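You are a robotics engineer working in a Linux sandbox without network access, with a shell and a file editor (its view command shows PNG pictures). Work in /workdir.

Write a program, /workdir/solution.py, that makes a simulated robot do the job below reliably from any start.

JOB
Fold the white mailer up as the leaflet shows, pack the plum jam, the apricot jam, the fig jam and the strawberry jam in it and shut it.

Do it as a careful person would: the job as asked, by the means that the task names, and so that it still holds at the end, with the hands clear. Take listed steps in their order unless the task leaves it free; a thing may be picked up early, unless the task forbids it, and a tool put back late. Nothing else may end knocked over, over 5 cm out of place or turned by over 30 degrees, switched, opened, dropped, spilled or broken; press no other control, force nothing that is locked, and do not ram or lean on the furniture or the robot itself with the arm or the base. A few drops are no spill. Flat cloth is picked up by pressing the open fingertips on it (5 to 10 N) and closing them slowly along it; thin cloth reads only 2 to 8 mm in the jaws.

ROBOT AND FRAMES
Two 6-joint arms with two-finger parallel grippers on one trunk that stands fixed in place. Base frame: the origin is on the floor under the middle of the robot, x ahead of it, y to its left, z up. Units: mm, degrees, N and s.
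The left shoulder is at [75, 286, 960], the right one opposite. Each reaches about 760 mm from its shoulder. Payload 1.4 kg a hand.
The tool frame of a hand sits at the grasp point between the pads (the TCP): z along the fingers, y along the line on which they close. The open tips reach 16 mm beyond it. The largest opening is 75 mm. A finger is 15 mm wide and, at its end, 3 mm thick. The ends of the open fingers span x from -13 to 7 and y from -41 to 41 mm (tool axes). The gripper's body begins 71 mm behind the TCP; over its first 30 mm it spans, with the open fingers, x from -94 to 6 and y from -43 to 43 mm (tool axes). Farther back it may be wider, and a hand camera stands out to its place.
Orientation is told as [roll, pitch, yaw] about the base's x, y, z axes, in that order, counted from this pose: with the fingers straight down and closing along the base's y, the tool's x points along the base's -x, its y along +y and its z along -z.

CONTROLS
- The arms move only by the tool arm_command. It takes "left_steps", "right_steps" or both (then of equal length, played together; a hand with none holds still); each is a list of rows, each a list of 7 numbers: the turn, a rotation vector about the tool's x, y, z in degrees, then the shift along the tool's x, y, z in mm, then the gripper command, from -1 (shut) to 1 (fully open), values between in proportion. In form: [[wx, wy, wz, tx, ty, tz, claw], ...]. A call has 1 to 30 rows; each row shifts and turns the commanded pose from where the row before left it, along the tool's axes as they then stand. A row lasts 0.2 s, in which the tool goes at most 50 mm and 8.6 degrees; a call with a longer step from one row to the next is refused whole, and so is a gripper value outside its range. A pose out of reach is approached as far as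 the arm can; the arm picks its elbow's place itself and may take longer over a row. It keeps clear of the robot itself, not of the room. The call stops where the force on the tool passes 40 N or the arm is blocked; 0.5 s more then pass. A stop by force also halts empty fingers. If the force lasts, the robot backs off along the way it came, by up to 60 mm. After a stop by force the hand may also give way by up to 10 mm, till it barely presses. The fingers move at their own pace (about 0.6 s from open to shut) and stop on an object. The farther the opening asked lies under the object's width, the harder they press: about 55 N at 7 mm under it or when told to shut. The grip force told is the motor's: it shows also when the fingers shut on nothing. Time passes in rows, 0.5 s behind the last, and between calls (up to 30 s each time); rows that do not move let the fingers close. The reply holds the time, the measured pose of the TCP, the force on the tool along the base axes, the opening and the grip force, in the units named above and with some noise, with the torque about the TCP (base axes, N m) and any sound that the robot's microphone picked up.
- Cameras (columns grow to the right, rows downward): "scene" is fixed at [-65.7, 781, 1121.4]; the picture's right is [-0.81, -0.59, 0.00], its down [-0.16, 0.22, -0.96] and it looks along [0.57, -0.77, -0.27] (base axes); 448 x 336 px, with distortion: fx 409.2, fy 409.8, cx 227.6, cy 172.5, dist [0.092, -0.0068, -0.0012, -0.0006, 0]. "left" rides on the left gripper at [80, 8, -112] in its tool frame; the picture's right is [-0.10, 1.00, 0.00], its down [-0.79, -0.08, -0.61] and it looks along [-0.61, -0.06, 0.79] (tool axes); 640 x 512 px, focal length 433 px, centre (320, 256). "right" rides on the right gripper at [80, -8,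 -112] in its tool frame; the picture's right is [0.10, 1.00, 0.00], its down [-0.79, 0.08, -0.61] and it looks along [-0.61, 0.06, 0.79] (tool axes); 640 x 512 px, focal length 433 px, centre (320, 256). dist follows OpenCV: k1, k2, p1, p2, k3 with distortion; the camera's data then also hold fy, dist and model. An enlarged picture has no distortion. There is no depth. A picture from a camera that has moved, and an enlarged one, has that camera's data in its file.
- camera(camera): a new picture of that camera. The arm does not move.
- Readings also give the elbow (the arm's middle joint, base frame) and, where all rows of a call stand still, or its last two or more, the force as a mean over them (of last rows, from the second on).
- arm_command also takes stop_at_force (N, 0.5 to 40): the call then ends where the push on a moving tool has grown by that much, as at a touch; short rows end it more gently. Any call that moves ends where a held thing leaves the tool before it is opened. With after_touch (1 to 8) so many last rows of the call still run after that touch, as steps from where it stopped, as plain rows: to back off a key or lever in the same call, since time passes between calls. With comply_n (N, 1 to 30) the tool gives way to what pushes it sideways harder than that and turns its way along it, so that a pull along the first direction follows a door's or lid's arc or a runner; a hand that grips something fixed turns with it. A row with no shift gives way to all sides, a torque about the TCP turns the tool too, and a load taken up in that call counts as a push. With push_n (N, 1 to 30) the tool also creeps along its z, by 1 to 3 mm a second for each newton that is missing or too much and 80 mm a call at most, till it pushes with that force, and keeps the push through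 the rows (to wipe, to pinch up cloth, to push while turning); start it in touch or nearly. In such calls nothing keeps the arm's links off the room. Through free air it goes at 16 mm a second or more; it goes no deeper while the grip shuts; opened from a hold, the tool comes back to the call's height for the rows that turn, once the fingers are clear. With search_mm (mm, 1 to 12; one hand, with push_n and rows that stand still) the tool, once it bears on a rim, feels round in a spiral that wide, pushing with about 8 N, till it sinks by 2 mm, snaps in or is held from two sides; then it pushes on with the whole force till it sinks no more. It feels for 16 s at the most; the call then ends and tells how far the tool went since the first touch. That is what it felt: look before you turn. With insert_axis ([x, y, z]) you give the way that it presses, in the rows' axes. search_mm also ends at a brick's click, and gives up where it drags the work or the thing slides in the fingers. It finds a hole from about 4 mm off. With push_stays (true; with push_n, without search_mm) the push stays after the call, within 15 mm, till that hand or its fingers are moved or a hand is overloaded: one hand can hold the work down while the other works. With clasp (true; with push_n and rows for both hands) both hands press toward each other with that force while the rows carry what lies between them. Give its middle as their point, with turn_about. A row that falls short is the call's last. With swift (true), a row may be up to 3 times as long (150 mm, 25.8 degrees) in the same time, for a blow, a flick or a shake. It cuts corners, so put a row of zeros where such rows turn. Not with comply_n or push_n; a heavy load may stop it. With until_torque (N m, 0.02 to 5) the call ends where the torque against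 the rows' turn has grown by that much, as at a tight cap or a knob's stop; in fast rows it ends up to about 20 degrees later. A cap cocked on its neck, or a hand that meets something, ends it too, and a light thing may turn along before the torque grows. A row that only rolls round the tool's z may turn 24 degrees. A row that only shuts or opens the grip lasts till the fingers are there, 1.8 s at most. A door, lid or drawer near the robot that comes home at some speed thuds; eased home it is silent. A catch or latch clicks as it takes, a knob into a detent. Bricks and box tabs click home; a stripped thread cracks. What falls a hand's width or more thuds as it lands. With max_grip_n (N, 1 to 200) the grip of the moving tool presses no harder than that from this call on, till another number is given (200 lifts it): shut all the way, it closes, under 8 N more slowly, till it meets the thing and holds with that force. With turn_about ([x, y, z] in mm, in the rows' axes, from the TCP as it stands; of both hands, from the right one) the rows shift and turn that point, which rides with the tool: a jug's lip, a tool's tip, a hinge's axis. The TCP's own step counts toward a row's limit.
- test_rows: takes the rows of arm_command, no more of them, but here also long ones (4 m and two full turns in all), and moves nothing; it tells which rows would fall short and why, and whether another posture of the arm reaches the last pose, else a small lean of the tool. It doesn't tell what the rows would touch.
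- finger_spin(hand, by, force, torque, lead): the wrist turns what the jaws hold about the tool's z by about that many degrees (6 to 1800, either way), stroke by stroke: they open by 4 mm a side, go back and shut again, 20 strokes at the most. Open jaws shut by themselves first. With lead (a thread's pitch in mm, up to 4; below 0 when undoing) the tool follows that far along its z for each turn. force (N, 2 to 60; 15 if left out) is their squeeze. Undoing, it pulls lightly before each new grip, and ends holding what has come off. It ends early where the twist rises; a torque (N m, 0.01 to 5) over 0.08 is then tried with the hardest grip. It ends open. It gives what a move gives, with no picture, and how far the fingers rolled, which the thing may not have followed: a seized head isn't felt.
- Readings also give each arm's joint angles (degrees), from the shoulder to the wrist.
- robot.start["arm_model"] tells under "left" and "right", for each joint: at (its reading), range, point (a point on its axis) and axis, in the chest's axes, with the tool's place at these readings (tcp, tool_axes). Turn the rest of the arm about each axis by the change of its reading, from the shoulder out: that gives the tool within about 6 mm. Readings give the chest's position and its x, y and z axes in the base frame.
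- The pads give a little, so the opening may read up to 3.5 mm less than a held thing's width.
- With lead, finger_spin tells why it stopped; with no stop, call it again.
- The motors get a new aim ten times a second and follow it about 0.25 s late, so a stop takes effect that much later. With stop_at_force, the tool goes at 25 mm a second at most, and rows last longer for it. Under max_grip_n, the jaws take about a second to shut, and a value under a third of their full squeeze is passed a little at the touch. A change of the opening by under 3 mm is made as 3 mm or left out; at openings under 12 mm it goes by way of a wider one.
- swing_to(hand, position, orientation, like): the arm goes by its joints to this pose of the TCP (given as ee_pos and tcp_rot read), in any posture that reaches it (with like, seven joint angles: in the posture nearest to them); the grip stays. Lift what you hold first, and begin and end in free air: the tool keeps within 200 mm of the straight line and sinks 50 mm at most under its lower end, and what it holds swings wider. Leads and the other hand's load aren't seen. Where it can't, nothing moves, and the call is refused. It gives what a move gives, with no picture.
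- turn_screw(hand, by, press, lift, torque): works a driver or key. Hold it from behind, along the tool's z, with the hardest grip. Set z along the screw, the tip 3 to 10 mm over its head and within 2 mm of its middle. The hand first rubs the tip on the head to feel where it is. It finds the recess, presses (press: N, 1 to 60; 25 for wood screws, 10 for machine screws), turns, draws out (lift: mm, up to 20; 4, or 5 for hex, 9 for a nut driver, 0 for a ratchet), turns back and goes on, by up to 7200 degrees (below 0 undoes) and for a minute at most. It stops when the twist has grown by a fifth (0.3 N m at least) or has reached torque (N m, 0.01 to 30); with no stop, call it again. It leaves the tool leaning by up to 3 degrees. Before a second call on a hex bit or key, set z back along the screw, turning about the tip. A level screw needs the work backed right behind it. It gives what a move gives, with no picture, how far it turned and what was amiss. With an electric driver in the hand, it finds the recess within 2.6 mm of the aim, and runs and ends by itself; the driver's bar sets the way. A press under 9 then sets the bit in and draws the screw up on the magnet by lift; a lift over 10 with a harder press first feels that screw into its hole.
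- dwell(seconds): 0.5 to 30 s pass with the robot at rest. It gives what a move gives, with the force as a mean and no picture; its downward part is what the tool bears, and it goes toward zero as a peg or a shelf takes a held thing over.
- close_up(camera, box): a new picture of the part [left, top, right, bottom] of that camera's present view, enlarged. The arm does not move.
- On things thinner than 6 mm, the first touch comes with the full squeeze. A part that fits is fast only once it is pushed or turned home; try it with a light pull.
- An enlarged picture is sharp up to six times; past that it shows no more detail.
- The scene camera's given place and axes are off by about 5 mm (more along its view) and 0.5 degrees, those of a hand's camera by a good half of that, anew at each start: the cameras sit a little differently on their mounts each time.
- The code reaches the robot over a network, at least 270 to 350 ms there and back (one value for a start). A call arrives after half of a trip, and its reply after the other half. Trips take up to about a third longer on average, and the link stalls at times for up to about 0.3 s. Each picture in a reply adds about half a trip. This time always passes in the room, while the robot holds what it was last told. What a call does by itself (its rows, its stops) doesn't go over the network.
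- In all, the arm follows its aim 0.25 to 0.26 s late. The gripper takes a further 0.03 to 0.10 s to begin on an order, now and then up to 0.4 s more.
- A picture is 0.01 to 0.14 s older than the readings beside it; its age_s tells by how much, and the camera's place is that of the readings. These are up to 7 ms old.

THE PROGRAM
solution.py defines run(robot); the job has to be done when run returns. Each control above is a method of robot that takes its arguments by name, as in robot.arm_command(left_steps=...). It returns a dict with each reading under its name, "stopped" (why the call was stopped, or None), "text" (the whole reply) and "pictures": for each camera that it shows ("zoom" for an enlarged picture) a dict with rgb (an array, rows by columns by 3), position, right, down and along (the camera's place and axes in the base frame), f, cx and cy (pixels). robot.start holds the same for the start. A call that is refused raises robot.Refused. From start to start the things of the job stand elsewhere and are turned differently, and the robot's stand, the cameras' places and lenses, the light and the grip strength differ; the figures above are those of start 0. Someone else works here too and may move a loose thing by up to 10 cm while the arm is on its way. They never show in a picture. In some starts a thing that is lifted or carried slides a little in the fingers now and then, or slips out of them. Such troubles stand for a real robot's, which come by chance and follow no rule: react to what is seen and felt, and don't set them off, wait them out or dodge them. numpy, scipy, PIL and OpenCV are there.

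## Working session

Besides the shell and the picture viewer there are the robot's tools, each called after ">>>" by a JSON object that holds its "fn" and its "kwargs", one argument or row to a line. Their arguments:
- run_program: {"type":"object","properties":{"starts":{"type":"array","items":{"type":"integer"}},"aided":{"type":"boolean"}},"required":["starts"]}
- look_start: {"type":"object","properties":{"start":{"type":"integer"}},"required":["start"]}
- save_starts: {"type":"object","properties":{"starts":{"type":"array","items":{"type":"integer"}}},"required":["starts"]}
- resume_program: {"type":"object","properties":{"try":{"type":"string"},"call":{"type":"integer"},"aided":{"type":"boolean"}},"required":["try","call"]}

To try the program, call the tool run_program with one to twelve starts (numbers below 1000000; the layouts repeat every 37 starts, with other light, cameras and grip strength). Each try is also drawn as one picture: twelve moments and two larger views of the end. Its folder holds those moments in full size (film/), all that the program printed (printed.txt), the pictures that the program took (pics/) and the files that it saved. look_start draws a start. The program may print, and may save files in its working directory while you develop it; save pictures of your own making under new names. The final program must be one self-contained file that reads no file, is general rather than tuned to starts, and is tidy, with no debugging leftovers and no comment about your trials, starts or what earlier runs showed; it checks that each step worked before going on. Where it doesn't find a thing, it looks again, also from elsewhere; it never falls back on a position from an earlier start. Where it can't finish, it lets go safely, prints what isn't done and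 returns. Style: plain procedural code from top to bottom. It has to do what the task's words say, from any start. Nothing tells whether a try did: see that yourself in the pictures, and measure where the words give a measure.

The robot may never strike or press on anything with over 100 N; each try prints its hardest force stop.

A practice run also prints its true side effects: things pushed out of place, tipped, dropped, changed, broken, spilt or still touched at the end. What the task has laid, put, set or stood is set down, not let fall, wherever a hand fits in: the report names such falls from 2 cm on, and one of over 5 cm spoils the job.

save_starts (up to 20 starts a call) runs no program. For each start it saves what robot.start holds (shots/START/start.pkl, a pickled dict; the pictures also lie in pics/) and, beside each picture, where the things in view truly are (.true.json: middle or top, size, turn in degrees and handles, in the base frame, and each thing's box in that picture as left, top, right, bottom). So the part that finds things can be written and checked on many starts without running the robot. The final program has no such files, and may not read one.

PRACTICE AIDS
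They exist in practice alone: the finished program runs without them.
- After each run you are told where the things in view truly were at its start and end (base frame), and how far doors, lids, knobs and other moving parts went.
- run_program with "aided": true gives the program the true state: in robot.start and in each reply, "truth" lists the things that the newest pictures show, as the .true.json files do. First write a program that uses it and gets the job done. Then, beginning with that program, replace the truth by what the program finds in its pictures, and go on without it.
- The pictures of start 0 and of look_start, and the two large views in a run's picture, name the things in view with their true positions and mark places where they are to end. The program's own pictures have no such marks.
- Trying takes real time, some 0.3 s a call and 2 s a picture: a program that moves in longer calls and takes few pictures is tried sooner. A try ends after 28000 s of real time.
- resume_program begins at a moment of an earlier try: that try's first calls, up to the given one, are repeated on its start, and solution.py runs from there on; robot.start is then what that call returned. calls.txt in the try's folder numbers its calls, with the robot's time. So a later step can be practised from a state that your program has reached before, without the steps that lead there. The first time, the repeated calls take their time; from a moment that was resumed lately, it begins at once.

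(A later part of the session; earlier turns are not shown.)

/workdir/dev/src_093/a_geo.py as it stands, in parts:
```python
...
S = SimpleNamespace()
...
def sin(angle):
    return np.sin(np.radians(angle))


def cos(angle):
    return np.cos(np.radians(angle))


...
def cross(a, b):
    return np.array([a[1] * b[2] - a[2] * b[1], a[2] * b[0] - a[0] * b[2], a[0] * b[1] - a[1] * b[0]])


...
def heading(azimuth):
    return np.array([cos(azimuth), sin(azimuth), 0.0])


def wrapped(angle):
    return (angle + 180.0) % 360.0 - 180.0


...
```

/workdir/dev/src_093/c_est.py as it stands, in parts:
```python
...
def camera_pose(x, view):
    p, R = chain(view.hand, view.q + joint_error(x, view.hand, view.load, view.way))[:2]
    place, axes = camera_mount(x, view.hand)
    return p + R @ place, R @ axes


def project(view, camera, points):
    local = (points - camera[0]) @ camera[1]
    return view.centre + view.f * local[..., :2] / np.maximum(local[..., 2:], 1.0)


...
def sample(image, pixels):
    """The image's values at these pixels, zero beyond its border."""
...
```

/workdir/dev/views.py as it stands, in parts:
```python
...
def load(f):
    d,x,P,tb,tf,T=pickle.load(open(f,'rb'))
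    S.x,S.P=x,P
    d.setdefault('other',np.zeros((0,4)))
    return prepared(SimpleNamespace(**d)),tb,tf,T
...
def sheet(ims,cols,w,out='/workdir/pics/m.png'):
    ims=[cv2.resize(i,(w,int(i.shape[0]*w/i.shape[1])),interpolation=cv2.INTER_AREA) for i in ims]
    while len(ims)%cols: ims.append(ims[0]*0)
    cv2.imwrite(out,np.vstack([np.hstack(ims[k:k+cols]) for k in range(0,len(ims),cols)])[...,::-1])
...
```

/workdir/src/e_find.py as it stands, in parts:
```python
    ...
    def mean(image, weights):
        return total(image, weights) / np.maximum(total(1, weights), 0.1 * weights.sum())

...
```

```bash
cd /workdir && cat src/d_move.py; cat dev/h.py dev/r.py dev/j2.py dev/views.py
```

```text
# ---------------------------------------------------------------- moving

def aim(pose, grip, force=(0, 0, 0), off=(0, 0, TIP), shut=False):
    """A way point: the true pose, the opening, and the force to give there at a point of the tool.

    With shut the jaws are told to close all the way, and the opening is the one that they should stop at.
    """
    return SimpleNamespace(p=np.asarray(pose[0], float), R=pose[1], grip=grip, force=np.asarray(force, float),
                           off=np.asarray(off, float), shut=shut)


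def at(point, axes, grip=0.0, finger=0, force=(0, 0, 0), shut=False):
    """A way point told in the mailer's frame: where the fingertips are, or the inner edge of one of them."""
    A = box_frame(S.x)[1]
    R = A @ axes
    off = [0, finger * (grip / 2 + 0.7), TIP]
    return aim((world(point) - R @ off, R), grip, A @ np.asarray(force, float), off, shut)


def on(panel, angles, point, axes, grip, force=(0, 0, 0), shut=False):
    """A way point that rides with a panel when the creases stand at these angles; told as for the flat blank."""
    R, t = panel_frames({**folds(S.x), **angles})[panel]
    return at(t + R @ np.asarray(point, float), R @ axes, grip, 0, force, shut)


def shifted(point, shift):
    return aim((point.p + shift, point.R), point.grip, shut=point.shut)


def take_reading(reply):
    """Keeps a reply, and follows the way that each joint last moved and what that does to its play."""
    S.reading = reply
    S.clicked |= 'click' in reply['text']
    for hand in SIDE:
        q = read_joints(hand)
        kept = np.ones(len(S.x))
        kept[ARM[hand][PLAY]] = np.exp(-np.abs(q - S.joints[hand]) / 30)
        S.x = S.x * kept
        S.P = S.P * np.outer(kept, kept) + np.diag((1 - kept ** 2) * PLAY_SPREAD ** 2)
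        S.way[hand] = np.clip(S.way[hand] + (q - S.joints[hand]) / 0.4, -1, 1)
        S.joints[hand] = q


def felt(hand):
    return np.linalg.norm(S.reading[hand + '_contact_force'])


def squeeze(hand):
    return S.reading[hand + '_finger_force']


def forget_aim(hand):
    """After a stop the commanded pose is no longer known, and is reckoned from the readings."""
    q = read_joints(hand)
    p, _, points, axes = chain(hand, q)
    load = torques(points, axes, p, S.reading[hand + '_contact_force']) + axes @ S.reading[hand + '_ft_torque']
    S.command[hand], S.reckoned[hand] = chain(hand, q - MOTOR_GIVE * load)[:2], True
    S.aim[hand] = aim(true_pose(hand), S.aim[hand].grip, shut=S.aim[hand].shut)


def claw(point):
    return -1.0 if point.shut else float(np.clip(point.grip / 37.5 - 1, -1, 1))


def rows_through(hand, points):
    """Rows for arm_command, with the arm's errors and its give under each point's force allowed for."""
    rows, way, last = [], S.way[hand], joints_for(hand, S.aim[hand].p, S.aim[hand].R)[0]
    for point in points:
        q = joints_for(hand, point.p, point.R)[0]
        way, last = np.clip(way + (q - last) / 0.4, -1, 1), q
        give = np.degrees(torques(*chain(hand, q)[2:], point.p + point.R @ point.off, point.force) / JOINT_STIFFNESS)
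        p, R = chain(hand, q - joint_error(S.x, hand, gravity(hand, q), way) + give + FRICTION_LAG * way)[:2]
        p0, R0 = S.command[hand]
        turn, shift = rot_vector(R0.T @ R), p - p0
        count = int(max(np.linalg.norm(turn) / 8.5, np.linalg.norm(shift) / 49)) + 1
        for k in range(count):
            rows.append([*(turn / count).tolist(), *((R0 @ rot(turn * k / count)).T @ shift / count).tolist(), claw(point)])
        S.command[hand], S.aim[hand] = (p, R), point
    return rows


def between(last, points, step):
    """The way points with straight steps of at most this length filled in."""
    out = []
    for point in points:
        turn = rot_vector(last.R.T @ point.R)
        count = int(max(np.linalg.norm(point.p - last.p) / step, np.linalg.norm(turn) / min(7, step / 2),
                        np.linalg.norm(point.force - last.force) / 3)) + 1
        for share in np.arange(1, count + 1) / count:
            p, grip, force, off = (a + (b - a) * share for a, b in (
                (last.p, point.p), (last.grip, point.grip), (last.force, point.force), (last.off, point.off)))
            out.append(aim((p, last.R @ rot(turn * share)), grip, force, off, point.shut))
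        last = point
    return out


def send(rows, grip_limit=None):
    """Runs these rows of each hand."""
    limit = {'max_grip_n': grip_limit} if grip_limit else {}
    take_reading(S.robot.arm_command(**{hand + '_steps': own for hand, own in rows.items()}, **limit))
    for hand in SIDE:
        if S.reading['stopped'] or f'{hand} hand out of reach' in S.reading['text']:
            forget_aim(hand)


def drive(ways, step=30.0, rest=1, grip_limit=None):
    """Takes one hand or both through their way points, with some rows of rest at the end.

    A hand that holds the mailer down takes up its push again after a stop. Card that comes out of the jaws is no
    reason to give up, as long as no jar is being carried.
    """
    ways = {hand: between(S.aim[hand], points, step) for hand, points in ways.items()}
    if min(margin(hand, point.p, point.R) for hand, points in ways.items() for point in points) < -1:
        raise Upset('a way point is out of reach')
    count = max(map(len, ways.values())) + rest
    ways = {hand: points + points[-1:] * (count - len(points)) for hand, points in ways.items()}
    done = 0
    while done < count:
        for hand, point in S.holding.items():
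            if hand not in ways and S.aim[hand] is not point:
                send({hand: rows_through(hand, [point])})
        rows = {hand: rows_through(hand, points[done:done + 24])[:30] for hand, points in ways.items()}
        length, aims = max(map(len, rows.values())), dict(S.aim)
        send({hand: own + [[0.0] * 6 + own[-1][6:]] * (length - len(own)) for hand, own in rows.items()}, grip_limit)
        row = re.search(r'stopped in row (\d+).*left the tool', S.reading['text'])
        if row and not S.carrying:
            done += max(int(row[1]) - 1, 1)
        elif S.reading['stopped'] or any(np.linalg.norm(S.aim[hand].p - aims[hand].p) > 20 for hand in ways):
            raise Upset('the arm was stopped')
        else:
            done += 24


def move(hand, points, step=30.0, rest=1, grip_limit=None):
    drive({hand: points}, step, rest, grip_limit)


def set_jaws(hand, opening):
    """Moves the jaws alone."""
    last = S.aim[hand]
    S.aim[hand] = aim((last.p, last.R), opening, last.force, last.off)
    send({hand: [[0.0] * 6 + [claw(S.aim[hand])]] * 7}, 200)


# ---------------------------------------------------------------- choosing postures and ways

def card_points(x):
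    return on_panels(panel_poses(x), SPOTS[:, 0].astype(int), np.c_[SPOTS[:, 1:], np.zeros(len(SPOTS))])


def bulks(hand, points):
    return np.vstack([bulk(hand, point.p, point.R, point.grip) for point in points])


def to_things(points):
    """How far these points are from the robot's stand, the leaflet beyond the blank, the tray and the jars."""
    height = points[:, 2] - TABLE
    gaps = [np.maximum(points[:, 0] - 130, height - 130), S.far + 0.3 * height - points[:, 0]]
    if S.tray is not None:
        gaps.append(np.maximum(np.abs((points - S.tray[0]) @ S.tray[1])[:, :2].max(axis=1) - 90, height - 12))
    gaps += [np.maximum(np.linalg.norm(points[:, :2] - jar, axis=1) - 28, height - 56) for jar in S.jars]
    return np.min(gaps, axis=0)


def room(hand, point, card, other=None, first=FINGERS):
    """The room that the hand has at a way point. The fingers may touch the card unless first is 0.

    Where the hand presses down, how far that is from the table's edge counts as room too.
    """
    balls = bulk(hand, point.p, point.R, point.grip)
    places, gaps = balls[:, :3], to_things(balls[:, :3])
    gaps[first:] = np.min([gaps[first:], places[first:, 2] - TABLE - 2, cdist(places[first:], card).min(axis=1)], axis=0)
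    if other is not None:
        gaps = np.minimum(gaps, (cdist(places, other[:, :3]) - other[:, 3]).min(axis=1) - 32)
    pressing = [point.p[0] + point.R[0] @ [point.off[0], s * point.grip / 2, point.off[2]] - S.edge for s in (1, -1) if point.force[2] < -10]
    return min([np.min(gaps - balls[:, 3]), *pressing])


def easiest(hand, point, options, keys, other=None, further=lambda P: []):
    """Plans a stroke: of the (cost, option) pairs it takes the one whose key way points are best reached and have room.

    point(option, ...) makes the stroke's way points; keys and further list some, given that function with the option
    filled in. At the further ones the card will have moved. A score of 14 is the best; under 0 the stroke may well fail.
    """
    card, best = card_points(S.x), (-15.0, 0, options[0][1])
    for cost, option in sorted(options, key=lambda pair: pair[0]):
        if 14 - cost <= best[0]:
            break
        P, reach, tight = partial(point, option), 14, 0
        checks = [(key, card) for key in keys(P)] + [(key, [[0, 0, 0]]) for key in further(P)]
        for key, _ in checks:
            spare = margin(hand, key.p, key.R)
            reach = min(reach, spare - 3 * max(4 - spare, 0))
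            if reach - cost <= best[0]:
                break
        for key, obstacle in checks:
            if reach + tight - cost <= best[0]:
                break
            tight = min(tight, room(hand, key, obstacle, other) - 8)
        if reach + tight - cost > best[0]:
            best = (reach + tight - cost, cost, option)
    P = partial(point, best[2])
    return SimpleNamespace(hand=hand, score=best[0] + 0.6 * best[1], option=best[2], point=P, bulk=bulks(hand, keys(P) + further(P)))


def other_hand(hand):
    return bulks(OTHER[hand], [S.aim[OTHER[hand]]])


def swing(hand, start, end):
    """Way points that turn the joints evenly from one way point to another."""
    first, last = joints_for(hand, start.p, start.R)[0], joints_for(hand, end.p, end.R)[0]
    count = int(np.abs(last - first).max() / 5) + 1
    return [aim(chain(hand, q)[:2], end.grip, shut=end.shut) for q in np.linspace(first, last, count + 1)[1:-1]] + [end]


def go(hand, point, rest=1):
    """Goes through free air to a way point, by as high a way as it takes to keep clear."""
    start, card, other, ways = S.aim[hand], card_points(S.x), other_hand(hand), []
    need = min(20, *(room(hand, end, card, other, 0) - 2 for end in (start, point)))
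    for lift in (0, 40, 80, 130):
        ends = [shifted(end, UP * min(lift, max(TABLE + 90 + lift - end.p[2], 0))) for end in (start, point)]
        if lift == 0 or all(margin(hand, end.p, end.R) >= min(margin(hand, low.p, low.R), 3) for end, low in zip(ends, (start, point))):
            way = [ends[0], *swing(hand, *ends), point] if lift else swing(hand, start, point)
            ways.append((min(room(hand, step, card, other, 0) for step in way), way))
            if ways[-1][0] >= need:
                break
    move(hand, max(ways, key=lambda pair: pair[0])[1], rest=rest)
    if S.reckoned[hand]:
        p, R = S.command[hand]
        like = np.insert(joints_for(hand, p, R)[0], 2, 0)
        try:
            take_reading(S.robot.swing_to(hand=hand, position=p.tolist(), orientation=roll_pitch_yaw(R).tolist(), like=like.tolist()))
            S.reckoned[hand] = False
        except S.robot.Refused:
            pass


def park(hand):
    s = SIDE[hand]
    point = aim((np.array([290, 470 * s, 980]), tool_axes(10 * s)), 75)
    if np.linalg.norm(S.aim[hand].p - point.p) > 30:
        go(hand, point)


def withdraw(hand):
    """Lets go of whatever the hand is at, and draws it back along its fingers and up."""
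    S.holding.pop(hand, None)
    for _ in range(3):
        last = S.aim[hand] = aim(true_pose(hand), gap(hand))
        if last.p[2] > TABLE + 165:
            return
        eased = aim((last.p + 2 * UP, last.R), min(last.grip + 16, 75))
        back = shifted(eased, 35 * UP - 35 * last.R[:, 2])
        high = shifted(back, UP * max(TABLE + 170 - back.p[2], 0))
        try:
            return move(hand, [eased] * 4 + [point for point in (back, high) if margin(hand, point.p, point.R) > 0], 12, 1, 200)
        except Upset:
            pass




# ---- dev harness
import pickle, time, traceback
np.set_printoptions(precision=1,suppress=True,linewidth=220)
LOG=open('log.txt','w')
D=SimpleNamespace(shares=[],n=0,T={},fresh=set(),verbose=True)
def say(*a): print(*a,file=LOG,flush=True)
SHORT={'front wall':'front','back wall':'back','lid':'lid','tuck flap':'tuck'}
for _n,_s in (('left',1),('right',-1)):
    for _a,_b in (('outer wall','outer'),('wall top','top'),('inner wall','inner'),('front ear','front ear'),('back ear','back ear'),('lid wing','wing')): SHORT[f'{_n} {_a}']=(_b,_s)
LONG={v:'white mailer '+k for k,v in SHORT.items()}
def nm(k): return k if isinstance(k,str) else ''.join(w[0] for w in k[0].split())+'.LR'[k[1]]
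def tfolds(): return {SHORT[n[13:]]:t['now'] for n,t in D.T.items() if 'now' in t and n[13:] in SHORT}
def tbox():
    m=D.T.get('white mailer')
    return None if m is None else np.array([*m['centre'][:2],m['yaw']+90])
def tstate():
    m=D.T.get('white mailer')
    if m is None: return ''
    return ' '.join(f'{nm(k)}={v:.0f}' for k,v in tfolds().items() if abs(v)>1.5 and LONG[k] in D.fresh and k not in getattr(S,'locked',()))+f" B{tbox()}"+(f" tilt{m['tilt']} z{m['centre'][2]}" if m['tilt'] else '')
def local(p):
    o,A=box_frame(S.x); return (p-o)@A
class Spy:
    def __init__(s,r): s.r=r; s.Refused=getattr(r,'Refused',Exception); s.start=r.start; s.eat(r.start)
    def eat(s,r):
        if 'truth' in r: D.fresh={t['name'] for t in r['truth']}
        for t in r.get('truth',[]): D.T[t['name']]=t
    def __getattr__(s,k):
        def f(**a):
            try: r=getattr(s.r,k)(**a)
            except s.Refused as e: say('   !! refused',k,str(e)[:200]); raise
            D.n+=1; s.eat(r)
            for l in r['text'].split('\n'):
                if k=='arm_command' and l.strip() and not l.startswith(('left_','right_','chest','clock')) and 'joints allow' not in l and 'stops so far' not in l and ('held thing' not in l or S.carrying): say('   !!',D.n,l[:150],*([r['left_contact_force'],r['right_contact_force']] if 'limit' in l else []))
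            return r
        return f
def st(tag='',*hands):
    o=[]
    for h in hands:
        p,R=true_pose(h); A=box_frame(S.x)[1]
        o+=[h[0],local(p+TIP*R[:,2]).round(),'F',(np.array(S.reading[h+'_contact_force'])@A).round(),'g',gap(h),round(squeeze(h))]
    say('  .',D.n,tag,*o,tstate())
def snap(size=110,at=(0,0,50)):
    print('snap',file=open('snaps.txt','a')); p=D.scene
    d=world(at)-p['position']; u=p['cx']+p['f']*(d@p['right'])/(d@p['along']); v=p['cy']+p['f']*(d@p['down'])/(d@p['along'])
    h=size*p['f']/(d@p['along'])
    S.robot.close_up(camera='scene',box=[int(max(0,u-h*4/3)),int(max(0,v-h)),int(min(448,u+h*4/3)),int(min(336,v+h))])
def checkpoint(name):
    pickle.dump(({k:v for k,v in vars(S).items() if k!='robot'},vars(D)),open(f'cp_{name}.pkl','wb'))
def resume(robot,tr,name):
    a,b=pickle.load(open(f'/workdir/runs/{tr}/cp_{name}.pkl','rb'))
    S.pressed=set(WINGS); vars(S).update(a); vars(D).update(b); S.robot=Spy(robot)
def _safe(f,/,*a,**k):
    try: f(*a,**k)
    except Exception: say('   ?? harness',traceback.format_exc()[-300:])
def _wrap(name,before=None,after=None):
    f=globals()[name]
    def g(*a,**k):
        if before: _safe(before,*a,**k)
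        r=f(*a,**k)
        if after: _safe(after,r,*a,**k)
        return r
    globals()[name]=g
def _desc(a):
    if isinstance(a,SimpleNamespace): return f"{a.hand[0]} {a.score:.0f} {np.round(a.option,0).tolist() if not any(isinstance(o,tuple) for o in np.atleast_1d(np.array(a.option,object))) else [o if isinstance(o,tuple) else round(o) for o in a.option]}"
    return nm(a) if isinstance(a,tuple) and isinstance(a[0],str) else str(a)
def _title(n):
    def f(*a,**k):
        if not S.holding and not S.carrying: checkpoint(D.n)
        say(f"== {D.n} t{S.reading.get('clock',0):.0f}",n,*map(_desc,[*a,*k.values()]),S.x[BOX].round())
    return f
for _n in 'slide drag lift_flap fold_flap press_flap hold_down grip_wall raise_front_wall raise_back_wall fold_ear roll_over latch close_side pack_jar square_wing reopen_lid shut_lid recover find_jars fold_up pack shut'.split(): _wrap(_n,_title(_n))
def _looked(v,hand):
    if v is not None: pickle.dump((dict(vars(v),tones=None,clear=None),S.x,S.P,tbox(),tfolds(),D.T),open(f'v{D.n:03d}.pkl','wb'))
_wrap('look',None,_looked)
_wrap('fit_view',None,lambda r,*a,**k: D.shares.append(round(float(r),2)))
def _bf0(v,*a): D.shares=[]; D.l0=local(true_pose(v.hand)[0]); D.unsure=[n for n in CREASES if spread(n)>3]
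def _bf1(r,v,*a):
    T=tfolds(); say('  fit',D.n,v.hand[0],D.shares,'' if r else 'FAILED','moved',(local(true_pose(v.hand)[0])-D.l0).round(),*(['off',(S.x[BOX]-tbox()).round()] if tbox() is not None else []),
        *[f"{nm(n)}={fold(n):.0f}~{spread(n):.0f}/{T.get(n,np.nan):.0f}{'' if LONG[n] in D.fresh else '?'}"+('WRONG' if LONG[n] in D.fresh and spread(n)<5 and abs(T[n]-fold(n))>6 else '') for n in CREASES if n in D.unsure or (LONG[n] in D.fresh and abs(T.get(n,0)-fold(n))>6 and n not in S.locked)])
_wrap('best_fit',_bf0,_bf1)
_wrap('drive',None,lambda r,ways,*a,**k: st('',*[h for h in ways if S.aim[h].p[2]<TABLE+getattr(D,"zlog",130) or S.carrying]) if any(S.aim[h].p[2]<TABLE+getattr(D,"zlog",130) for h in ways) or S.carrying else None)
_wrap('set_jaws',None,lambda r,h,*a,**k: st('jaws',h))
_wrap('lids_in',None,lambda r,*a,**k: say('  lids',D.n,*[l.round() for l in r],'true',*[np.array(t['centre']) for n,t in D.T.items() if n.endswith(' jam') and 'goal' not in n and n in D.fresh]))
_wrap('table_edge_in',None,lambda r,v: say('  edge in',D.n,v.hand[0],r))
_wrap('locate',None,lambda r,*a: say('  located',D.n,S.x[BOX],tstate()))
_wrap('find_table_edge',None,lambda r,*a: say('  edge',r))
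_wrap('check_lid',None,lambda r: say('  lid seen at',fold('lid'),tstate()))
def _ups(s,*a): Exception.__init__(s,*a); say('   !! UPSET',D.n,*a,'in',[f.name for f in traceback.extract_stack()[-8:-1] if f.name not in('g','<lambda>')])
Upset.__init__=_ups
Unfinished.__init__=lambda s,*a:(Exception.__init__(s,*a),say('   !! UNFINISHED',D.n,*a))[0]
_run=run
def run(robot):
    D.scene={k:v for k,v in robot.start['pictures']['scene'].items() if k!='rgb'}
    try: _run(Spy(robot))
    except Exception: say('   !! ERROR',traceback.format_exc())
    say('== end',D.n,S.reading.get('clock'),tstate())

import glob as _g
def auto_resume(robot):
    for f in sorted(_g.glob('/workdir/runs/*/cp_*.pkl'),reverse=True):
        if not f.split('/')[3][:3] in BATCHES: continue
        n=int(f.split('cp_')[1][:-4]) if f.split('cp_')[1][:-4].isdigit() else -1
        a,b=pickle.load(open(f,'rb')); r=a['reading']
        if abs(r.get('clock',0)-robot.start['clock'])<3 and all(np.allclose(r[h+'_ee_pos'],robot.start[h+'_ee_pos'],atol=1.0) for h in SIDE):
            vars(S).update(a); vars(D).update(b); S.robot=Spy(robot); say('resumed',f); return
    raise SystemExit('no checkpoint')
def run(robot):
    auto_resume(robot)
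    try: job()
    except Exception: say('   !! ERROR',traceback.format_exc()[-600:])
    say('== end',D.n,S.reading.get('clock'),tstate())

def lying(azimuth, roll): return rot(azimuth * UP) @ rot([0, 90, 0]) @ rot(roll * UP)
def run(robot):
    import random
    D.scene={k:v for k,v in robot.start['pictures']['scene'].items() if k!='rgb'}
    begin(Spy(robot)); look_round(); rnd=np.random.default_rng(int(abs(S.x[BOX[0]])*1000))
    checkpoint(D.n)
    placed=[]
    for k in range(3):
        try:
            S.jars.sort(key=lambda jar: -np.linalg.norm(jar - [60, -300]))
            jar=np.array([*S.jars.pop(),JAR_TOP]); plan=plan_jar(jar,SEATS[0]); P=plan.point
            go('right',P(60,75),rest=2); jar[:]=lid_near(look('right'),jar)
            move('right', [P(45, 62), P(0, 62)], 15, 1, 200); move('right', [P(0, 44, True)], 15, 3, 35); move('right', [P(80, 44, True)], 15, 0)
            for t in range(3000):
                spot=np.array([rnd.uniform(S.edge+50,640),rnd.uniform(S.tray[0][1]-60,60),TABLE+36])
                if k==2 and t<1500: spot[:2]=S.tray[0][:2]+rnd.uniform(-50,50,2); spot[2]+=8
                elif to_things(spot[None]-30*UP)[0]<40: continue
                if cdist([spot],card_points(S.x)).min()<60 or any(np.linalg.norm(spot[:2]-q)<75 for q in placed+S.jars): continue
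                R=rot(rnd.uniform(0,360)*UP)@rot([0,72,0])@rot(rnd.uniform(-15,15)*UP)@tool_axes(0,0,plan.option[0])
                pt=aim((spot-R@[-3,0,6],R),44,shut=True)
                if margin('right',pt.p,R)>8 and margin('right',pt.p+70*UP,R)>3 and room('right',pt,card_points(S.x))>3: break
            else: say('no spot'); break
            go('right',shifted(pt,70*UP)); move('right',[pt],15); set_jaws('right',70); move('right',[aim((pt.p+70*UP,R),75)],15); placed.append(spot[:2])
        except Upset: withdraw('right')
    for place in ((500, -200), (450, -320), (500, -70), (600, -200)):
        list(views_of('right', np.array([*place, JAR_TOP]), [(0,0,0,300),(50,0,15,300)]))
    for n,t in list(D.T.items()):
        if n.endswith(' jam') and 'goal' not in n:
            say(n,t)
            if t['tilt']>45: list(views_of('right', np.array(t['centre']), [(0,0,15,190),(70,0,20,190),(-60,0,20,190)]))
    checkpoint(D.n)
"""montage of saved views: views.py cols width overlay files..."""
import sys,pickle,glob,os
exec(''.join(open(f).read() for f in sorted(glob.glob('/workdir/src/[a-y]_*.py'))))
def load(f):
    d,x,P,tb,tf,T=pickle.load(open(f,'rb'))
    S.x,S.P=x,P
    d.setdefault('other',np.zeros((0,4)))
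    return prepared(SimpleNamespace(**d)),tb,tf,T
def overlay(v,label=''):
    im=v.rgb[:400].copy(); e=outline(S.x,v)
    if len(e.at):
        c=contrast_along(v,e,np.arange(-2,2.1)).max(1)
        for a,n,k in zip(e.at,e.normal,c): cv2.line(im,tuple(np.int32(a*8+.5)),tuple(np.int32((a+4*n)*8+.5)),(0,160,0) if k>.35 else (255,0,0),2,cv2.LINE_AA,3)
    cv2.putText(im,label,(5,25),0,.8,(0,0,255),2); return im
def sheet(ims,cols,w,out='/workdir/pics/m.png'):
    ims=[cv2.resize(i,(w,int(i.shape[0]*w/i.shape[1])),interpolation=cv2.INTER_AREA) for i in ims]
    while len(ims)%cols: ims.append(ims[0]*0)
    cv2.imwrite(out,np.vstack([np.hstack(ims[k:k+cols]) for k in range(0,len(ims),cols)])[...,::-1])
if __name__=='__main__':
    ims=[]
    for f in sys.argv[3:]:
        v=load(f)[0]; im=v.rgb[:420].copy(); cv2.putText(im,os.path.basename(f)[:-4]+v.hand[0],(5,25),0,.9,(255,0,0),2); ims.append(im)
    sheet(ims,int(sys.argv[1]),int(sys.argv[2]))
```

```bash
cd /workdir && ls runs/097_start149 runs/097_start160 | head -120 | tr '\n' ' '; echo; grep -a "jam" runs/097_start149/log.txt | cut -c1-400; python3 dev/views.py 4 480 $(ls runs/097_start149/v*.pkl | tail -12)
```

```text
runs/097_start149: calls.txt cp_124.pkl cp_50.pkl cp_54.pkl film film.png log.txt pics printed.txt solution.py v005.pkl v007.pkl v009.pkl v011.pkl v013.pkl v015.pkl v017.pkl v019.pkl v021.pkl v023.pkl v027.pkl v029.pkl v031.pkl v033.pkl v035.pkl v037.pkl v042.pkl v044.pkl v048.pkl v050.pkl v052.pkl v054.pkl v056.pkl v067.pkl v078.pkl v089.pkl v091.pkl v093.pkl v095.pkl v097.pkl v099.pkl v101.pkl v103.pkl v105.pkl v107.pkl v110.pkl v112.pkl v114.pkl v117.pkl v119.pkl v121.pkl v124.pkl  runs/097_start160: calls.txt cp_50.pkl cp_52.pkl film film.png log.txt pics printed.txt solution.py v005.pkl v007.pkl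 v009.pkl v011.pkl v013.pkl v015.pkl v017.pkl v019.pkl v021.pkl v023.pkl v027.pkl v029.pkl v031.pkl v033.pkl v035.pkl v037.pkl v042.pkl v044.pkl v048.pkl v050.pkl v052.pkl v054.pkl v065.pkl v076.pkl v086.pkl v088.pkl v090.pkl v092.pkl v094.pkl v096.pkl v098.pkl v100.pkl v102.pkl v104.pkl v107.pkl v109.pkl v111.pkl v114.pkl 
plum jam {'name': 'plum jam', 'centre': [380.0, -371.0, 799.0], 'size': [45.0, 44.0, 46.0], 'yaw': 151.0, 'tilt': 90, 'foot_top_z': [774.0, 823.0]}
apricot jam {'name': 'apricot jam', 'centre': [321.0, -208.0, 793.0], 'size': [45.0, 44.0, 46.0], 'yaw': -156.0, 'tilt': 90, 'foot_top_z': [766.0, 819.0]}
fig jam {'name': 'fig jam', 'centre': [543.0, -82.0, 793.0], 'size': [45.0, 44.0, 46.0], 'yaw': 43.0, 'tilt': 90, 'foot_top_z': [768.0, 818.0]}
strawberry jam {'name': 'strawberry jam', 'centre': [457.0, -393.0, 799.0], 'size': [45.0, 44.0, 46.0], 'yaw': 162.0, 'tilt': 0, 'foot_top_z': [776.0, 822.0]}
```

View /workdir/pics/m.png

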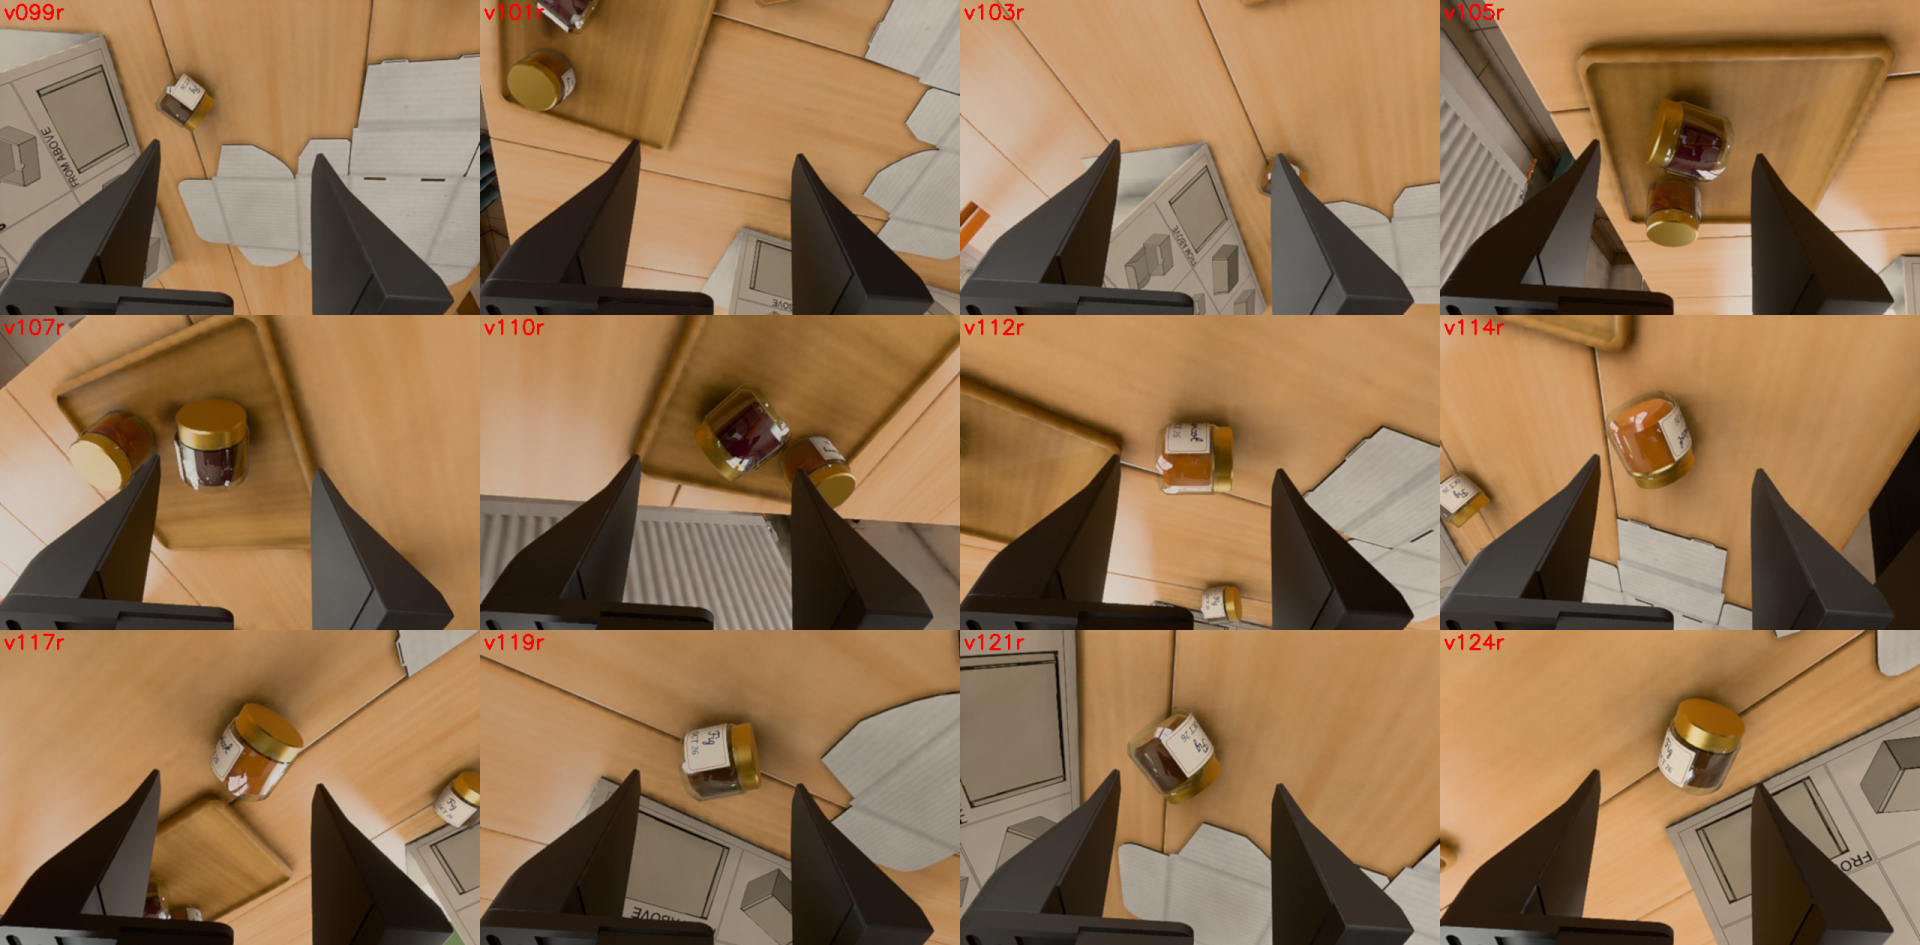

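```bash
cd /workdir && sed -n '/^def project/,/^def outline/p' src/c_est.py | head -90; grep -n "^def " src/c_est.py src/g_fold.py src/b_card.py | cut -d: -f3 | tr '\n' ';' | cut -c1-3500
cat > dev/lj0.py <<'E'
exec(open('/workdir/dev/views.py').read().split("if __name__")[0])
ims=[]
for f in ['097_start149/v105','097_start149/v107','097_start149/v112','097_start149/v114','097_start149/v117','097_start149/v119','097_start160/v104','097_start160/v107','097_start160/v109','097_start160/v111','097_start160/v114','093_start149/v451']:
    v,tb,tf,T=load(f'/workdir/runs/{f}.pkl')
    L=[np.array(t['centre']) for n,t in T.items() if n.endswith(' jam') and t['tilt']>45]
    px=project(v,camera_pose(S.x,v),np.array(L)); k=np.argmin(np.linalg.norm(px-[320,200],axis=1))
    im=cv2.getRectSubPix(v.rgb,(190,190),tuple(map(float,px[k]))); im=cv2.resize(im,(380,380),interpolation=cv2.INTER_CUBIC); cv2.circle(im,(190,190),3,(0,0,255),-1); ims.append(im); print(f,L[k])
sheet(ims,4,380)
E
python3 dev/lj0.py
```

```text
def project(view, camera, points):
    local = (points - camera[0]) @ camera[1]
    return view.centre + view.f * local[..., :2] / np.maximum(local[..., 2:], 1.0)


def rays(view, camera, pixels):
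    flat = (pixels - view.centre) / view.f
    return np.concatenate([flat, np.ones_like(flat[..., :1])], axis=-1) @ camera[1].T


def sample(image, pixels):
    """The image's values at these pixels, zero beyond its border."""
    pixels = np.float32(pixels)
    if not len(pixels):
        return np.zeros(pixels.shape[:-1] + image.shape[2:])
    values = cv2.remap(image, pixels.reshape(len(pixels), -1, 2), None, cv2.INTER_LINEAR)
    return values.reshape(pixels.shape[:-1] + image.shape[2:])


def make_view(hand, picture):
    """A hand camera's picture with the state of the arms."""
    q, other = read_joints(hand), OTHER[hand]
    return prepared(SimpleNamespace(hand=hand, q=q, load=gravity(hand, q), way=S.way[hand].copy(), gap=gap(hand), rgb=picture['rgb'],
                                    f=picture['f'], centre=np.array([picture['cx'], picture['cy']]) - 0.5,
                                    other=bulk(other, *true_pose(other), gap(other))))


def prepared(view):
    """Adds to a view where neither hand hides anything, and its log brightness and warmth."""
    view.clear = np.ones(view.rgb.shape[:2], np.float32)
    view.clear[385:] = 0
    for s in (1, -1):
        finger = project(view, camera_mount(S.x, view.hand), (FINGER + [0, view.gap / 2, 0]) * [1, s, 1])
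        for k in range(0, len(FINGER) - 4, 4):
            cv2.fillConvexPoly(view.clear, cv2.convexHull(np.int32(finger[k:k + 8])), 0)
    camera = camera_pose(S.x, view)
    for ball, pixel in zip(view.other, project(view, camera, view.other[:, :3])):
        depth = (ball[:3] - camera[0]) @ camera[1][:, 2]
        if depth > 40:
            cv2.circle(view.clear, np.int32(pixel).tolist(), int((ball[3] + 4) * view.f / depth), 0, -1)
    view.clear = cv2.erode(view.clear, np.ones((15, 15)), borderValue=0)
    logs = np.log(cv2.GaussianBlur(view.rgb.astype(np.float32), (0, 0), 0.7) + 12)
    bright = logs.mean(axis=2)
    view.tones = np.dstack([bright - np.percentile(bright[:385], 92), logs[..., 0] - logs[..., 2]])
    return view


def look(hand):
    return make_view(hand, S.robot.camera(camera=hand)['pictures'][hand])


def fit_fingertips(views):
    """Finds how the camera sits on its gripper from where the open fingertips show in these views."""
    view = views[0]
    grey = np.percentile([v.rgb.mean(axis=2) for v in views], 70, axis=0).astype(np.float32)
    tips = np.array([[5.7, s * (view.gap / 2 + 2), 15.6] for s in (1, -1)])
    seen = []
    for u, v in np.int32(project(view, camera_mount(S.x, view.hand), tips)) - 25:
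        patch = cv2.resize(grey[v:v + 60, u:u + 50], None, fx=4, fy=4)
        dark = patch < (np.percentile(patch[-30:], 10) + np.median(patch[:40])) / 2
        labels = cv2.connectedComponents(np.uint8(dark))[1]
        rows, columns = np.nonzero(labels == np.bincount(labels[-8:][dark[-8:]], minlength=1).argmax())
        seen.append([u + columns[rows < rows.min() + 10].mean() / 4 - 0.4, v + rows.min() / 4 - 0.5])
    S.P = update(lambda x: (project(view, camera_mount(x, view.hand), tips) - seen).ravel(),
                 (S.x, S.P), ARM[view.hand][MOUNT], 25, 1.0)


def panel_poses(x):
    origin, A = box_frame(x)
    frames = panel_frames(folds(x))
    return np.array([A @ frames[name][0] for name in PANELS]), np.array([origin + A @ frames[name][1] for name in PANELS])


def on_panels(poses, panel, points):
    return np.einsum('nij,nj->ni', poses[0][panel], points) + poses[1][panel]


def first_panel(poses, eye, directions):
    """For each ray the number of the panel that it meets first, or -1, and how far along the ray that is."""
    starts = np.einsum('kj,kji->ki', eye - poses[1], poses[0])[:, None]
    along = directions @ poses[0]
    depth = -starts[..., 2] / np.where(np.abs(along[..., 2]) < 1e-9, 1e-9, along[..., 2])
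    cell = np.int32(np.clip((starts[..., :2] + depth[..., None] * along[..., :2] + [130.25, 230.25]) * 2, 0, [859, 919]))
    depth[(RASTER[cell[..., 1], cell[..., 0]] != np.arange(len(PANELS))[:, None]) | (depth < 0)] = np.inf
    return np.where(np.isfinite(depth.min(axis=0)), depth.argmin(axis=0), -1), depth.min(axis=0)


def outline(x, view, whole=False):
def begin_estimate();def expect(index, value, spread);def doubt(index, spread);def folds(x);def fold(name);def spread(name);def box_frame(x);def world(point);def joint_error(x, hand, load, way);def read_joints(hand);def true_pose(hand);def fingertips(hand);def gap(hand);def update(residuals, prior, free, scale, noise);def camera_mount(x, hand);def camera_pose(x, view);def project(view, camera, points);def rays(view, camera, pixels);def sample(image, pixels);def make_view(hand, picture);def prepared(view);def look(hand);def fit_fingertips(views);def panel_poses(x);def on_panels(poses, panel, points);def first_panel(poses, eye, directions);def outline(x, view, whole=False);def contrast(view, at, normal);def contrast_along(view, edges, steps);def support(x, view);def search_pose(view, span, turn);def search_fold(view, k, mean, spread);def match_edges(view, reach);def edge_residuals(x, view, edges);def jump_to(view, pose, free);def fit_view(view, span=20.0, turn=6.0);def best_fit(view, searches);def plan_jaws(hand, name, keys);def plan_lift(hand, name);def lift_flap(plan, name, attempt);def plan_fold(hand, name, angle);def fold_flap(plan, name);def plan_press(hand, name);def press_flap(plan, name);def next_stroke(hand, name, attempt);def raise_handle(attempt);def raise_flap(name, least, usual);def crease_flaps();def plan_hold(hand, options, grip, press, worker);def hold_down(plan);def with_holder(plan, holder);def let_go(hand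);def plan_front_wall();def raise_front_wall(_);def wing_point(option, s, angles, out=28, grip=2, shut=False, force=(0, 0, 0));def plan_back_wall();def raise_back_wall(_);def plan_ear(hand, wall);def fold_ear(plan);def wall_point(s, slant, v, z, grip, lean=0, force=(0, 0), u=36, finger=-1);def palm_point(s, z, grip, u=36, press=0);def plan_roll(hand);def roll_over(plan);def press_wall(hand, u, grip, presses);def latch(hand);def plan_wall_grip(hand, worker);def grip_wall(plan);def plan_side(hand);def close_side(hand, _);def plan_square(s);def square_wing(s, _);def square_wings();def fold_up();def mirrored(points, su=1, sv=1);def symmetric(half);def die_line();def panel_frames(folds);def family(name);def within(outline, point);def edge_samples(step=5.0);def panel_raster();
097_start149/v105 [ 380. -371.  799.]
097_start149/v107 [ 380. -371.  799.]
097_start149/v112 [ 321. -208.  793.]
097_start149/v114 [ 321. -208.  793.]
097_start149/v117 [ 321. -208.  793.]
097_start149/v119 [543. -82. 793.]
097_start160/v104 [ 419. -267.  799.]
097_start160/v107 [ 419. -267.  799.]
097_start160/v109 [ 407. -158.  793.]
097_start160/v111 [ 407. -158.  793.]
097_start160/v114 [ 407. -158.  793.]
093_start149/v451 [ 667. -239.  793.]
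```

View /workdir/pics/m.png

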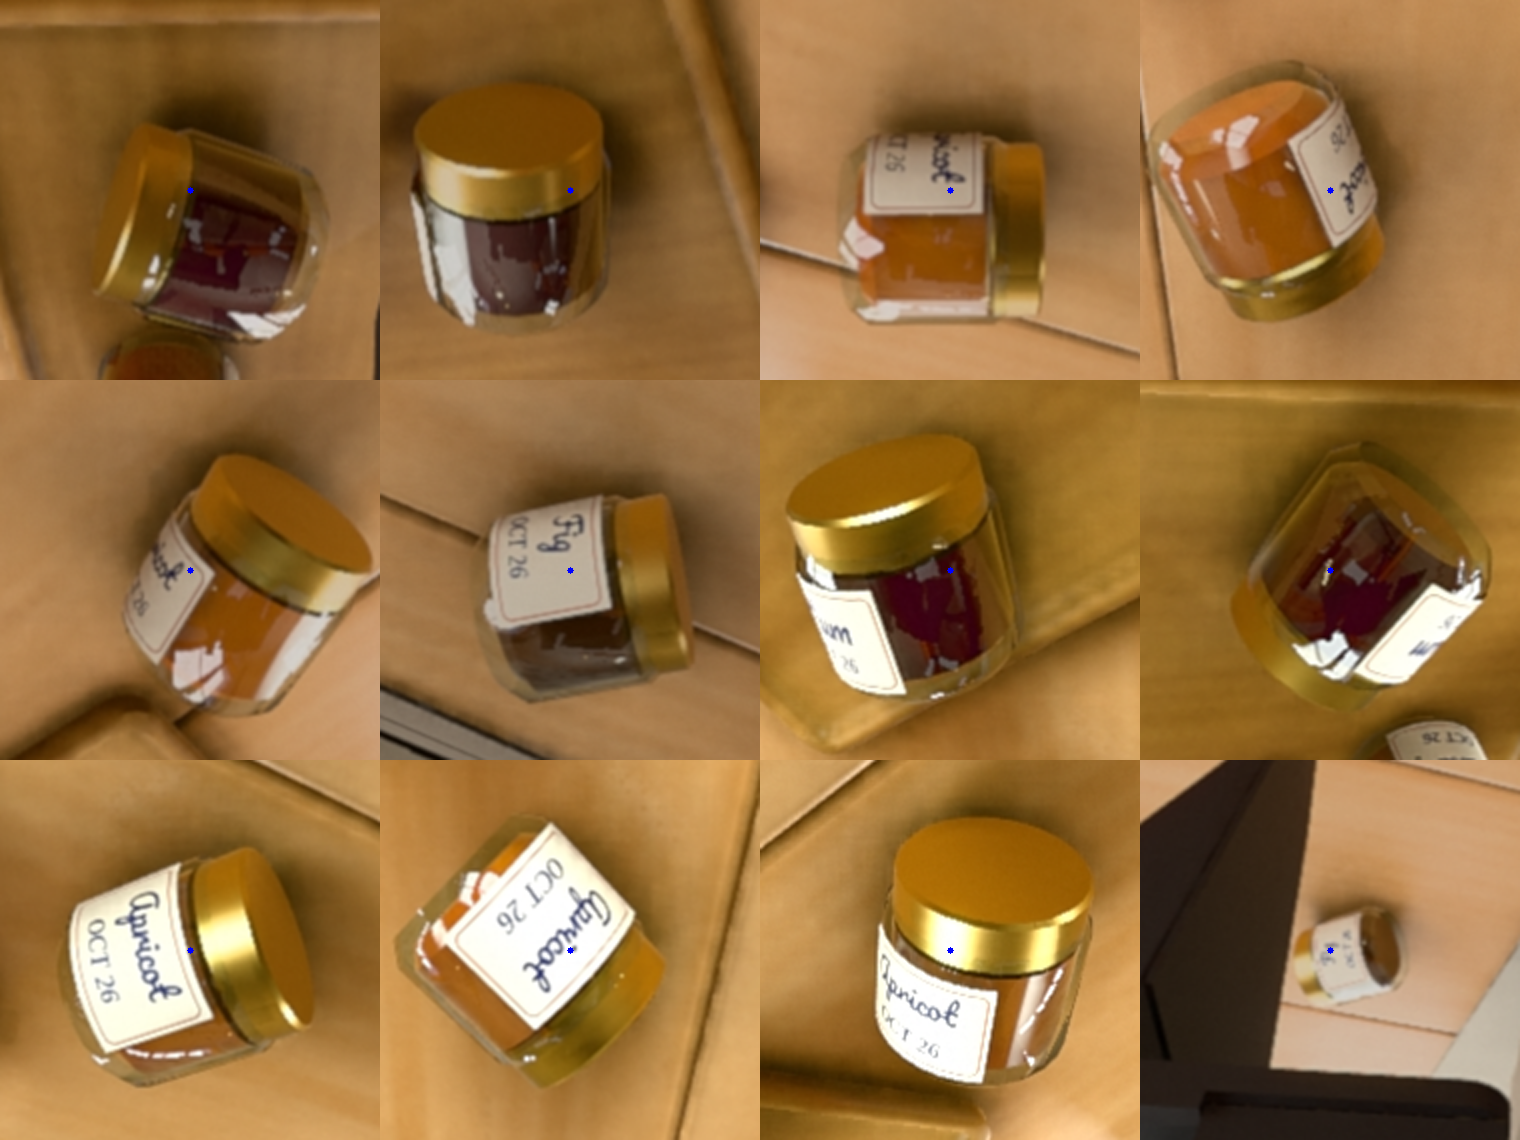

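```bash
cd /workdir && cat > dev/lj.py <<'E'
# Marks on a jar's outline: how far toward the lid, the radius, the angle from the side that faces the eye, and 1 for a rim or 0 for a side.
JAR_MARKS = np.array([(along, radius, angle, 1) for along, radius in ((23, 18.8), (12.8, 19), (-21, 19.5)) for angle in range(-72, 73, 16)]
                     + [(23, 18.8, angle, 1) for angle in range(116, 245, 16)]
                     + [(along, 21.5 if along < 10 else 18.8, angle, 0) for along in range(-16, 21, 4) for angle in (-90, 90)])


def lying_scores(view, jars, blur):
    """How well a view bears out that a jar lies at each of these places: x, y, z and the azimuth of its lid."""
    camera = camera_pose(S.x, view)
    colours = cv2.GaussianBlur(np.log(view.rgb.astype(np.float32) + 12), (0, 0), 0.9)
    dy, dx = np.gradient(colours, axis=(0, 1))
    slope = np.mean((dx + 1j * dy) ** 2, axis=2)
    slope *= view.clear / (np.abs(slope) + K.sat ** 2)
    field = np.dstack([cv2.GaussianBlur(np.float32(part), (0, 0), blur) for part in (slope.real, slope.imag, colours @ [-0.7, 1, -0.3])])
    axis = np.c_[cos(jars[:, 3]), sin(jars[:, 3]), np.zeros(len(jars))]
    side = np.cross(axis, camera[0] - jars[:, :3])
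    side /= np.linalg.norm(side, axis=1)[:, None]
    frames = np.stack([axis, np.cross(side, axis), side], axis=1)
    along, radius, angle, rim = JAR_MARKS.T
    marks, ways = np.c_[along, radius * cos(angle), radius * sin(angle)], np.c_[1 - rim, -rim * sin(angle), rim * cos(angle)]
    pixels, ahead = (project(view, camera, jars[:, None, :3] + points @ frames) for points in (marks, marks + ways))
    values = sample(field, pixels)
    across = 2 * np.arctan2(*(ahead - pixels).T[::-1]).T
    edges = -values[..., 0] * np.cos(across) - values[..., 1] * np.sin(across)
    shown = (np.abs(angle) <= 90) | (np.sum(axis * (camera[0] - jars[:, :3]), axis=1) > 30)[:, None]
    bands = [sample(field, project(view, camera, jars[:, None, :3] + (marks[:10] * [0, 1, 1] + [s, 0, 0]) @ frames))[..., 2].mean(axis=1) for s in (18, 0, -14)]
    K.parts = np.sum(edges * shown, axis=1) / shown.sum(axis=1), bands[0] - (bands[1] + bands[2]) / 2
    return K.parts[0] + K.w * np.clip(K.parts[1], -0.15, 0.15)
E
cat > dev/lj1.py <<'E'
exec(open('/workdir/dev/views.py').read().split("if __name__")[0]); exec(open('/workdir/dev/lj.py').read())
import time
K=SimpleNamespace(sat=0.02,w=0.5)
def grid(c,*spans): return np.array(list(product(*spans)),float)+c
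def best(v,J,blur):
    s=np.concatenate([lying_scores(v,J[k:k+30000],blur) for k in range(0,len(J),30000)]); return s
def refine(v,j):
    for st,blur in ((1.5,1.5),(0.7,1.0)):
        J=grid(j,*[np.arange(-2,3)*k*st for k in (1,1,1.5,3)]); s=best(v,J,blur); j=J[s.argmax()]
    lying_scores(v,j[None],1.0); return j,s.max(),[float(p[0]) for p in K.parts]
def draw(v,j,im,col):
    camera=camera_pose(S.x,v); axis=heading(j[3]); side=cross(axis,camera[0]-j[:3]); side/=np.linalg.norm(side); F=np.array([axis,cross(side,axis),side])
    along,radius,angle,rim=JAR_MARKS.T
    for p in project(v,camera,j[:3]+np.c_[along,radius*cos(angle),radius*sin(angle)]@F): cv2.circle(im,tuple(np.int32(p*2+0.5)),2,col,-1)
if __name__=='__main__':
  ims=[]
  for f in ['097_start149/v105','097_start149/v107','097_start149/v110','097_start149/v112','097_start149/v114','097_start149/v117','097_start149/v119','097_start149/v121','097_start149/v124','097_start160/v102','097_start160/v104','097_start160/v107','097_start160/v109','097_start160/v111','097_start160/v114','093_start149/v451']:
    v,tb,tf,T=load(f'/workdir/runs/{f}.pkl')
    L=[np.array(t['centre']) for n,t in T.items() if n.endswith(' jam') and t['tilt']>45]
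    px=project(v,camera_pose(S.x,v),np.array(L)); k=np.argmin(np.linalg.norm(px-[320,200],axis=1))
    t=time.time(); J=grid([*L[k][:2],794,0],np.arange(-36,37,3),np.arange(-36,37,3),[0],np.arange(0,360,15)); s=best(v,J,2.5); j0=J[s.argmax()]
    j,sc,parts=refine(v,j0); o=np.abs(wrapped(J[:,3]-j[3]))>45; j2,sc2,p2=refine(v,J[o][s[o].argmax()])
    print(f,(j-[*L[k],0]).round(),round(s.max(),2),round(sc,2),np.round(parts,2),'other',round(wrapped(j2[3]-j[3])),round(s[o].max(),2),round(sc2,2),np.round(p2,2),round(time.time()-t,1))
    im=cv2.resize(v.rgb,None,fx=2,fy=2,interpolation=cv2.INTER_CUBIC); draw(v,j,im,(0,0,255))
    ims.append(cv2.getRectSubPix(im,(380,380),tuple(map(float,px[k]*2))))
  sheet(ims,4,340)
E
python3 dev/lj1.py
```

```text
097_start149/v105 [ 16.   3.  -1. 242.] 0.51 0.65 [0.58 0.37] other -178 0.38 0.52 [0.45 0.16] 0.6
097_start149/v107 [ 17.   2.  -1. 240.] 0.54 0.69 [0.62 0.16] other -176 0.41 0.53 [0.51 0.05] 0.6
097_start149/v110 [ 22.  -4. -10. 238.] 0.44 0.59 [0.52 0.44] other -176 0.32 0.43 [0.35 0.32] 0.5
097_start149/v112 [ 14.   4.  -2. 118.] 0.45 0.61 [0.53 0.19] other 176 0.27 0.46 [0.38 0.21] 0.5
097_start149/v114 [ 13.  -1.   4. 118.] 0.44 0.6 [0.52 0.15] other 96 0.34 0.45 [0.39 0.13] 0.6
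097_start149/v117 [ 16.   5.  -1. 120.] 0.46 0.62 [0.54 0.15] other 176 0.31 0.42 [0.35 0.18] 0.5
097_start149/v119 [ 10.   8.  -6. 133.] 0.45 0.6 [0.53 0.18] other -167 0.29 0.41 [ 0.44 -0.06] 0.5
097_start149/v121 [  9.   1.   5. 137.] 0.5 0.67 [0.59 0.17] other 88 0.27 0.35 [0.31 0.06] 0.5
097_start149/v124 [  6.   9.   2. 133.] 0.57 0.69 [0.63 0.12] other -171 0.35 0.49 [ 0.5  -0.03] 0.6
097_start160/v102 [ 11.   1.  -2. 272.] 0.45 0.62 [0.54 0.34] other -154 0.4 0.47 [0.39 0.27] 0.5
097_start160/v104 [ 11.   2.  -0. 270.] 0.54 0.73 [0.65 0.46] other 178 0.43 0.56 [0.49 0.34] 0.4
097_start160/v107 [ 11.   1.  -2. 268.] 0.41 0.55 [0.47 0.38] other 83 0.31 0.41 [0.34 0.28] 0.4
097_start160/v109 [ 10.   4.  -4. 146.] 0.46 0.68 [0.6  0.18] other -171 0.34 0.46 [ 0.47 -0.03] 0.4
097_start160/v111 [ 10.   2.   1. 143.] 0.51 0.74 [0.67 0.24] other -180 0.32 0.43 [ 0.45 -0.05] 0.4
097_start160/v114 [  6.   4.   2. 146.] 0.48 0.71 [0.65 0.13] other 176 0.45 0.56 [0.52 0.08] 0.3
093_start149/v451 [  7.   6.  -0. 133.] 0.31 0.45 [0.44 0.01] other 178 0.29 0.43 [0.4  0.05] 0.3
```

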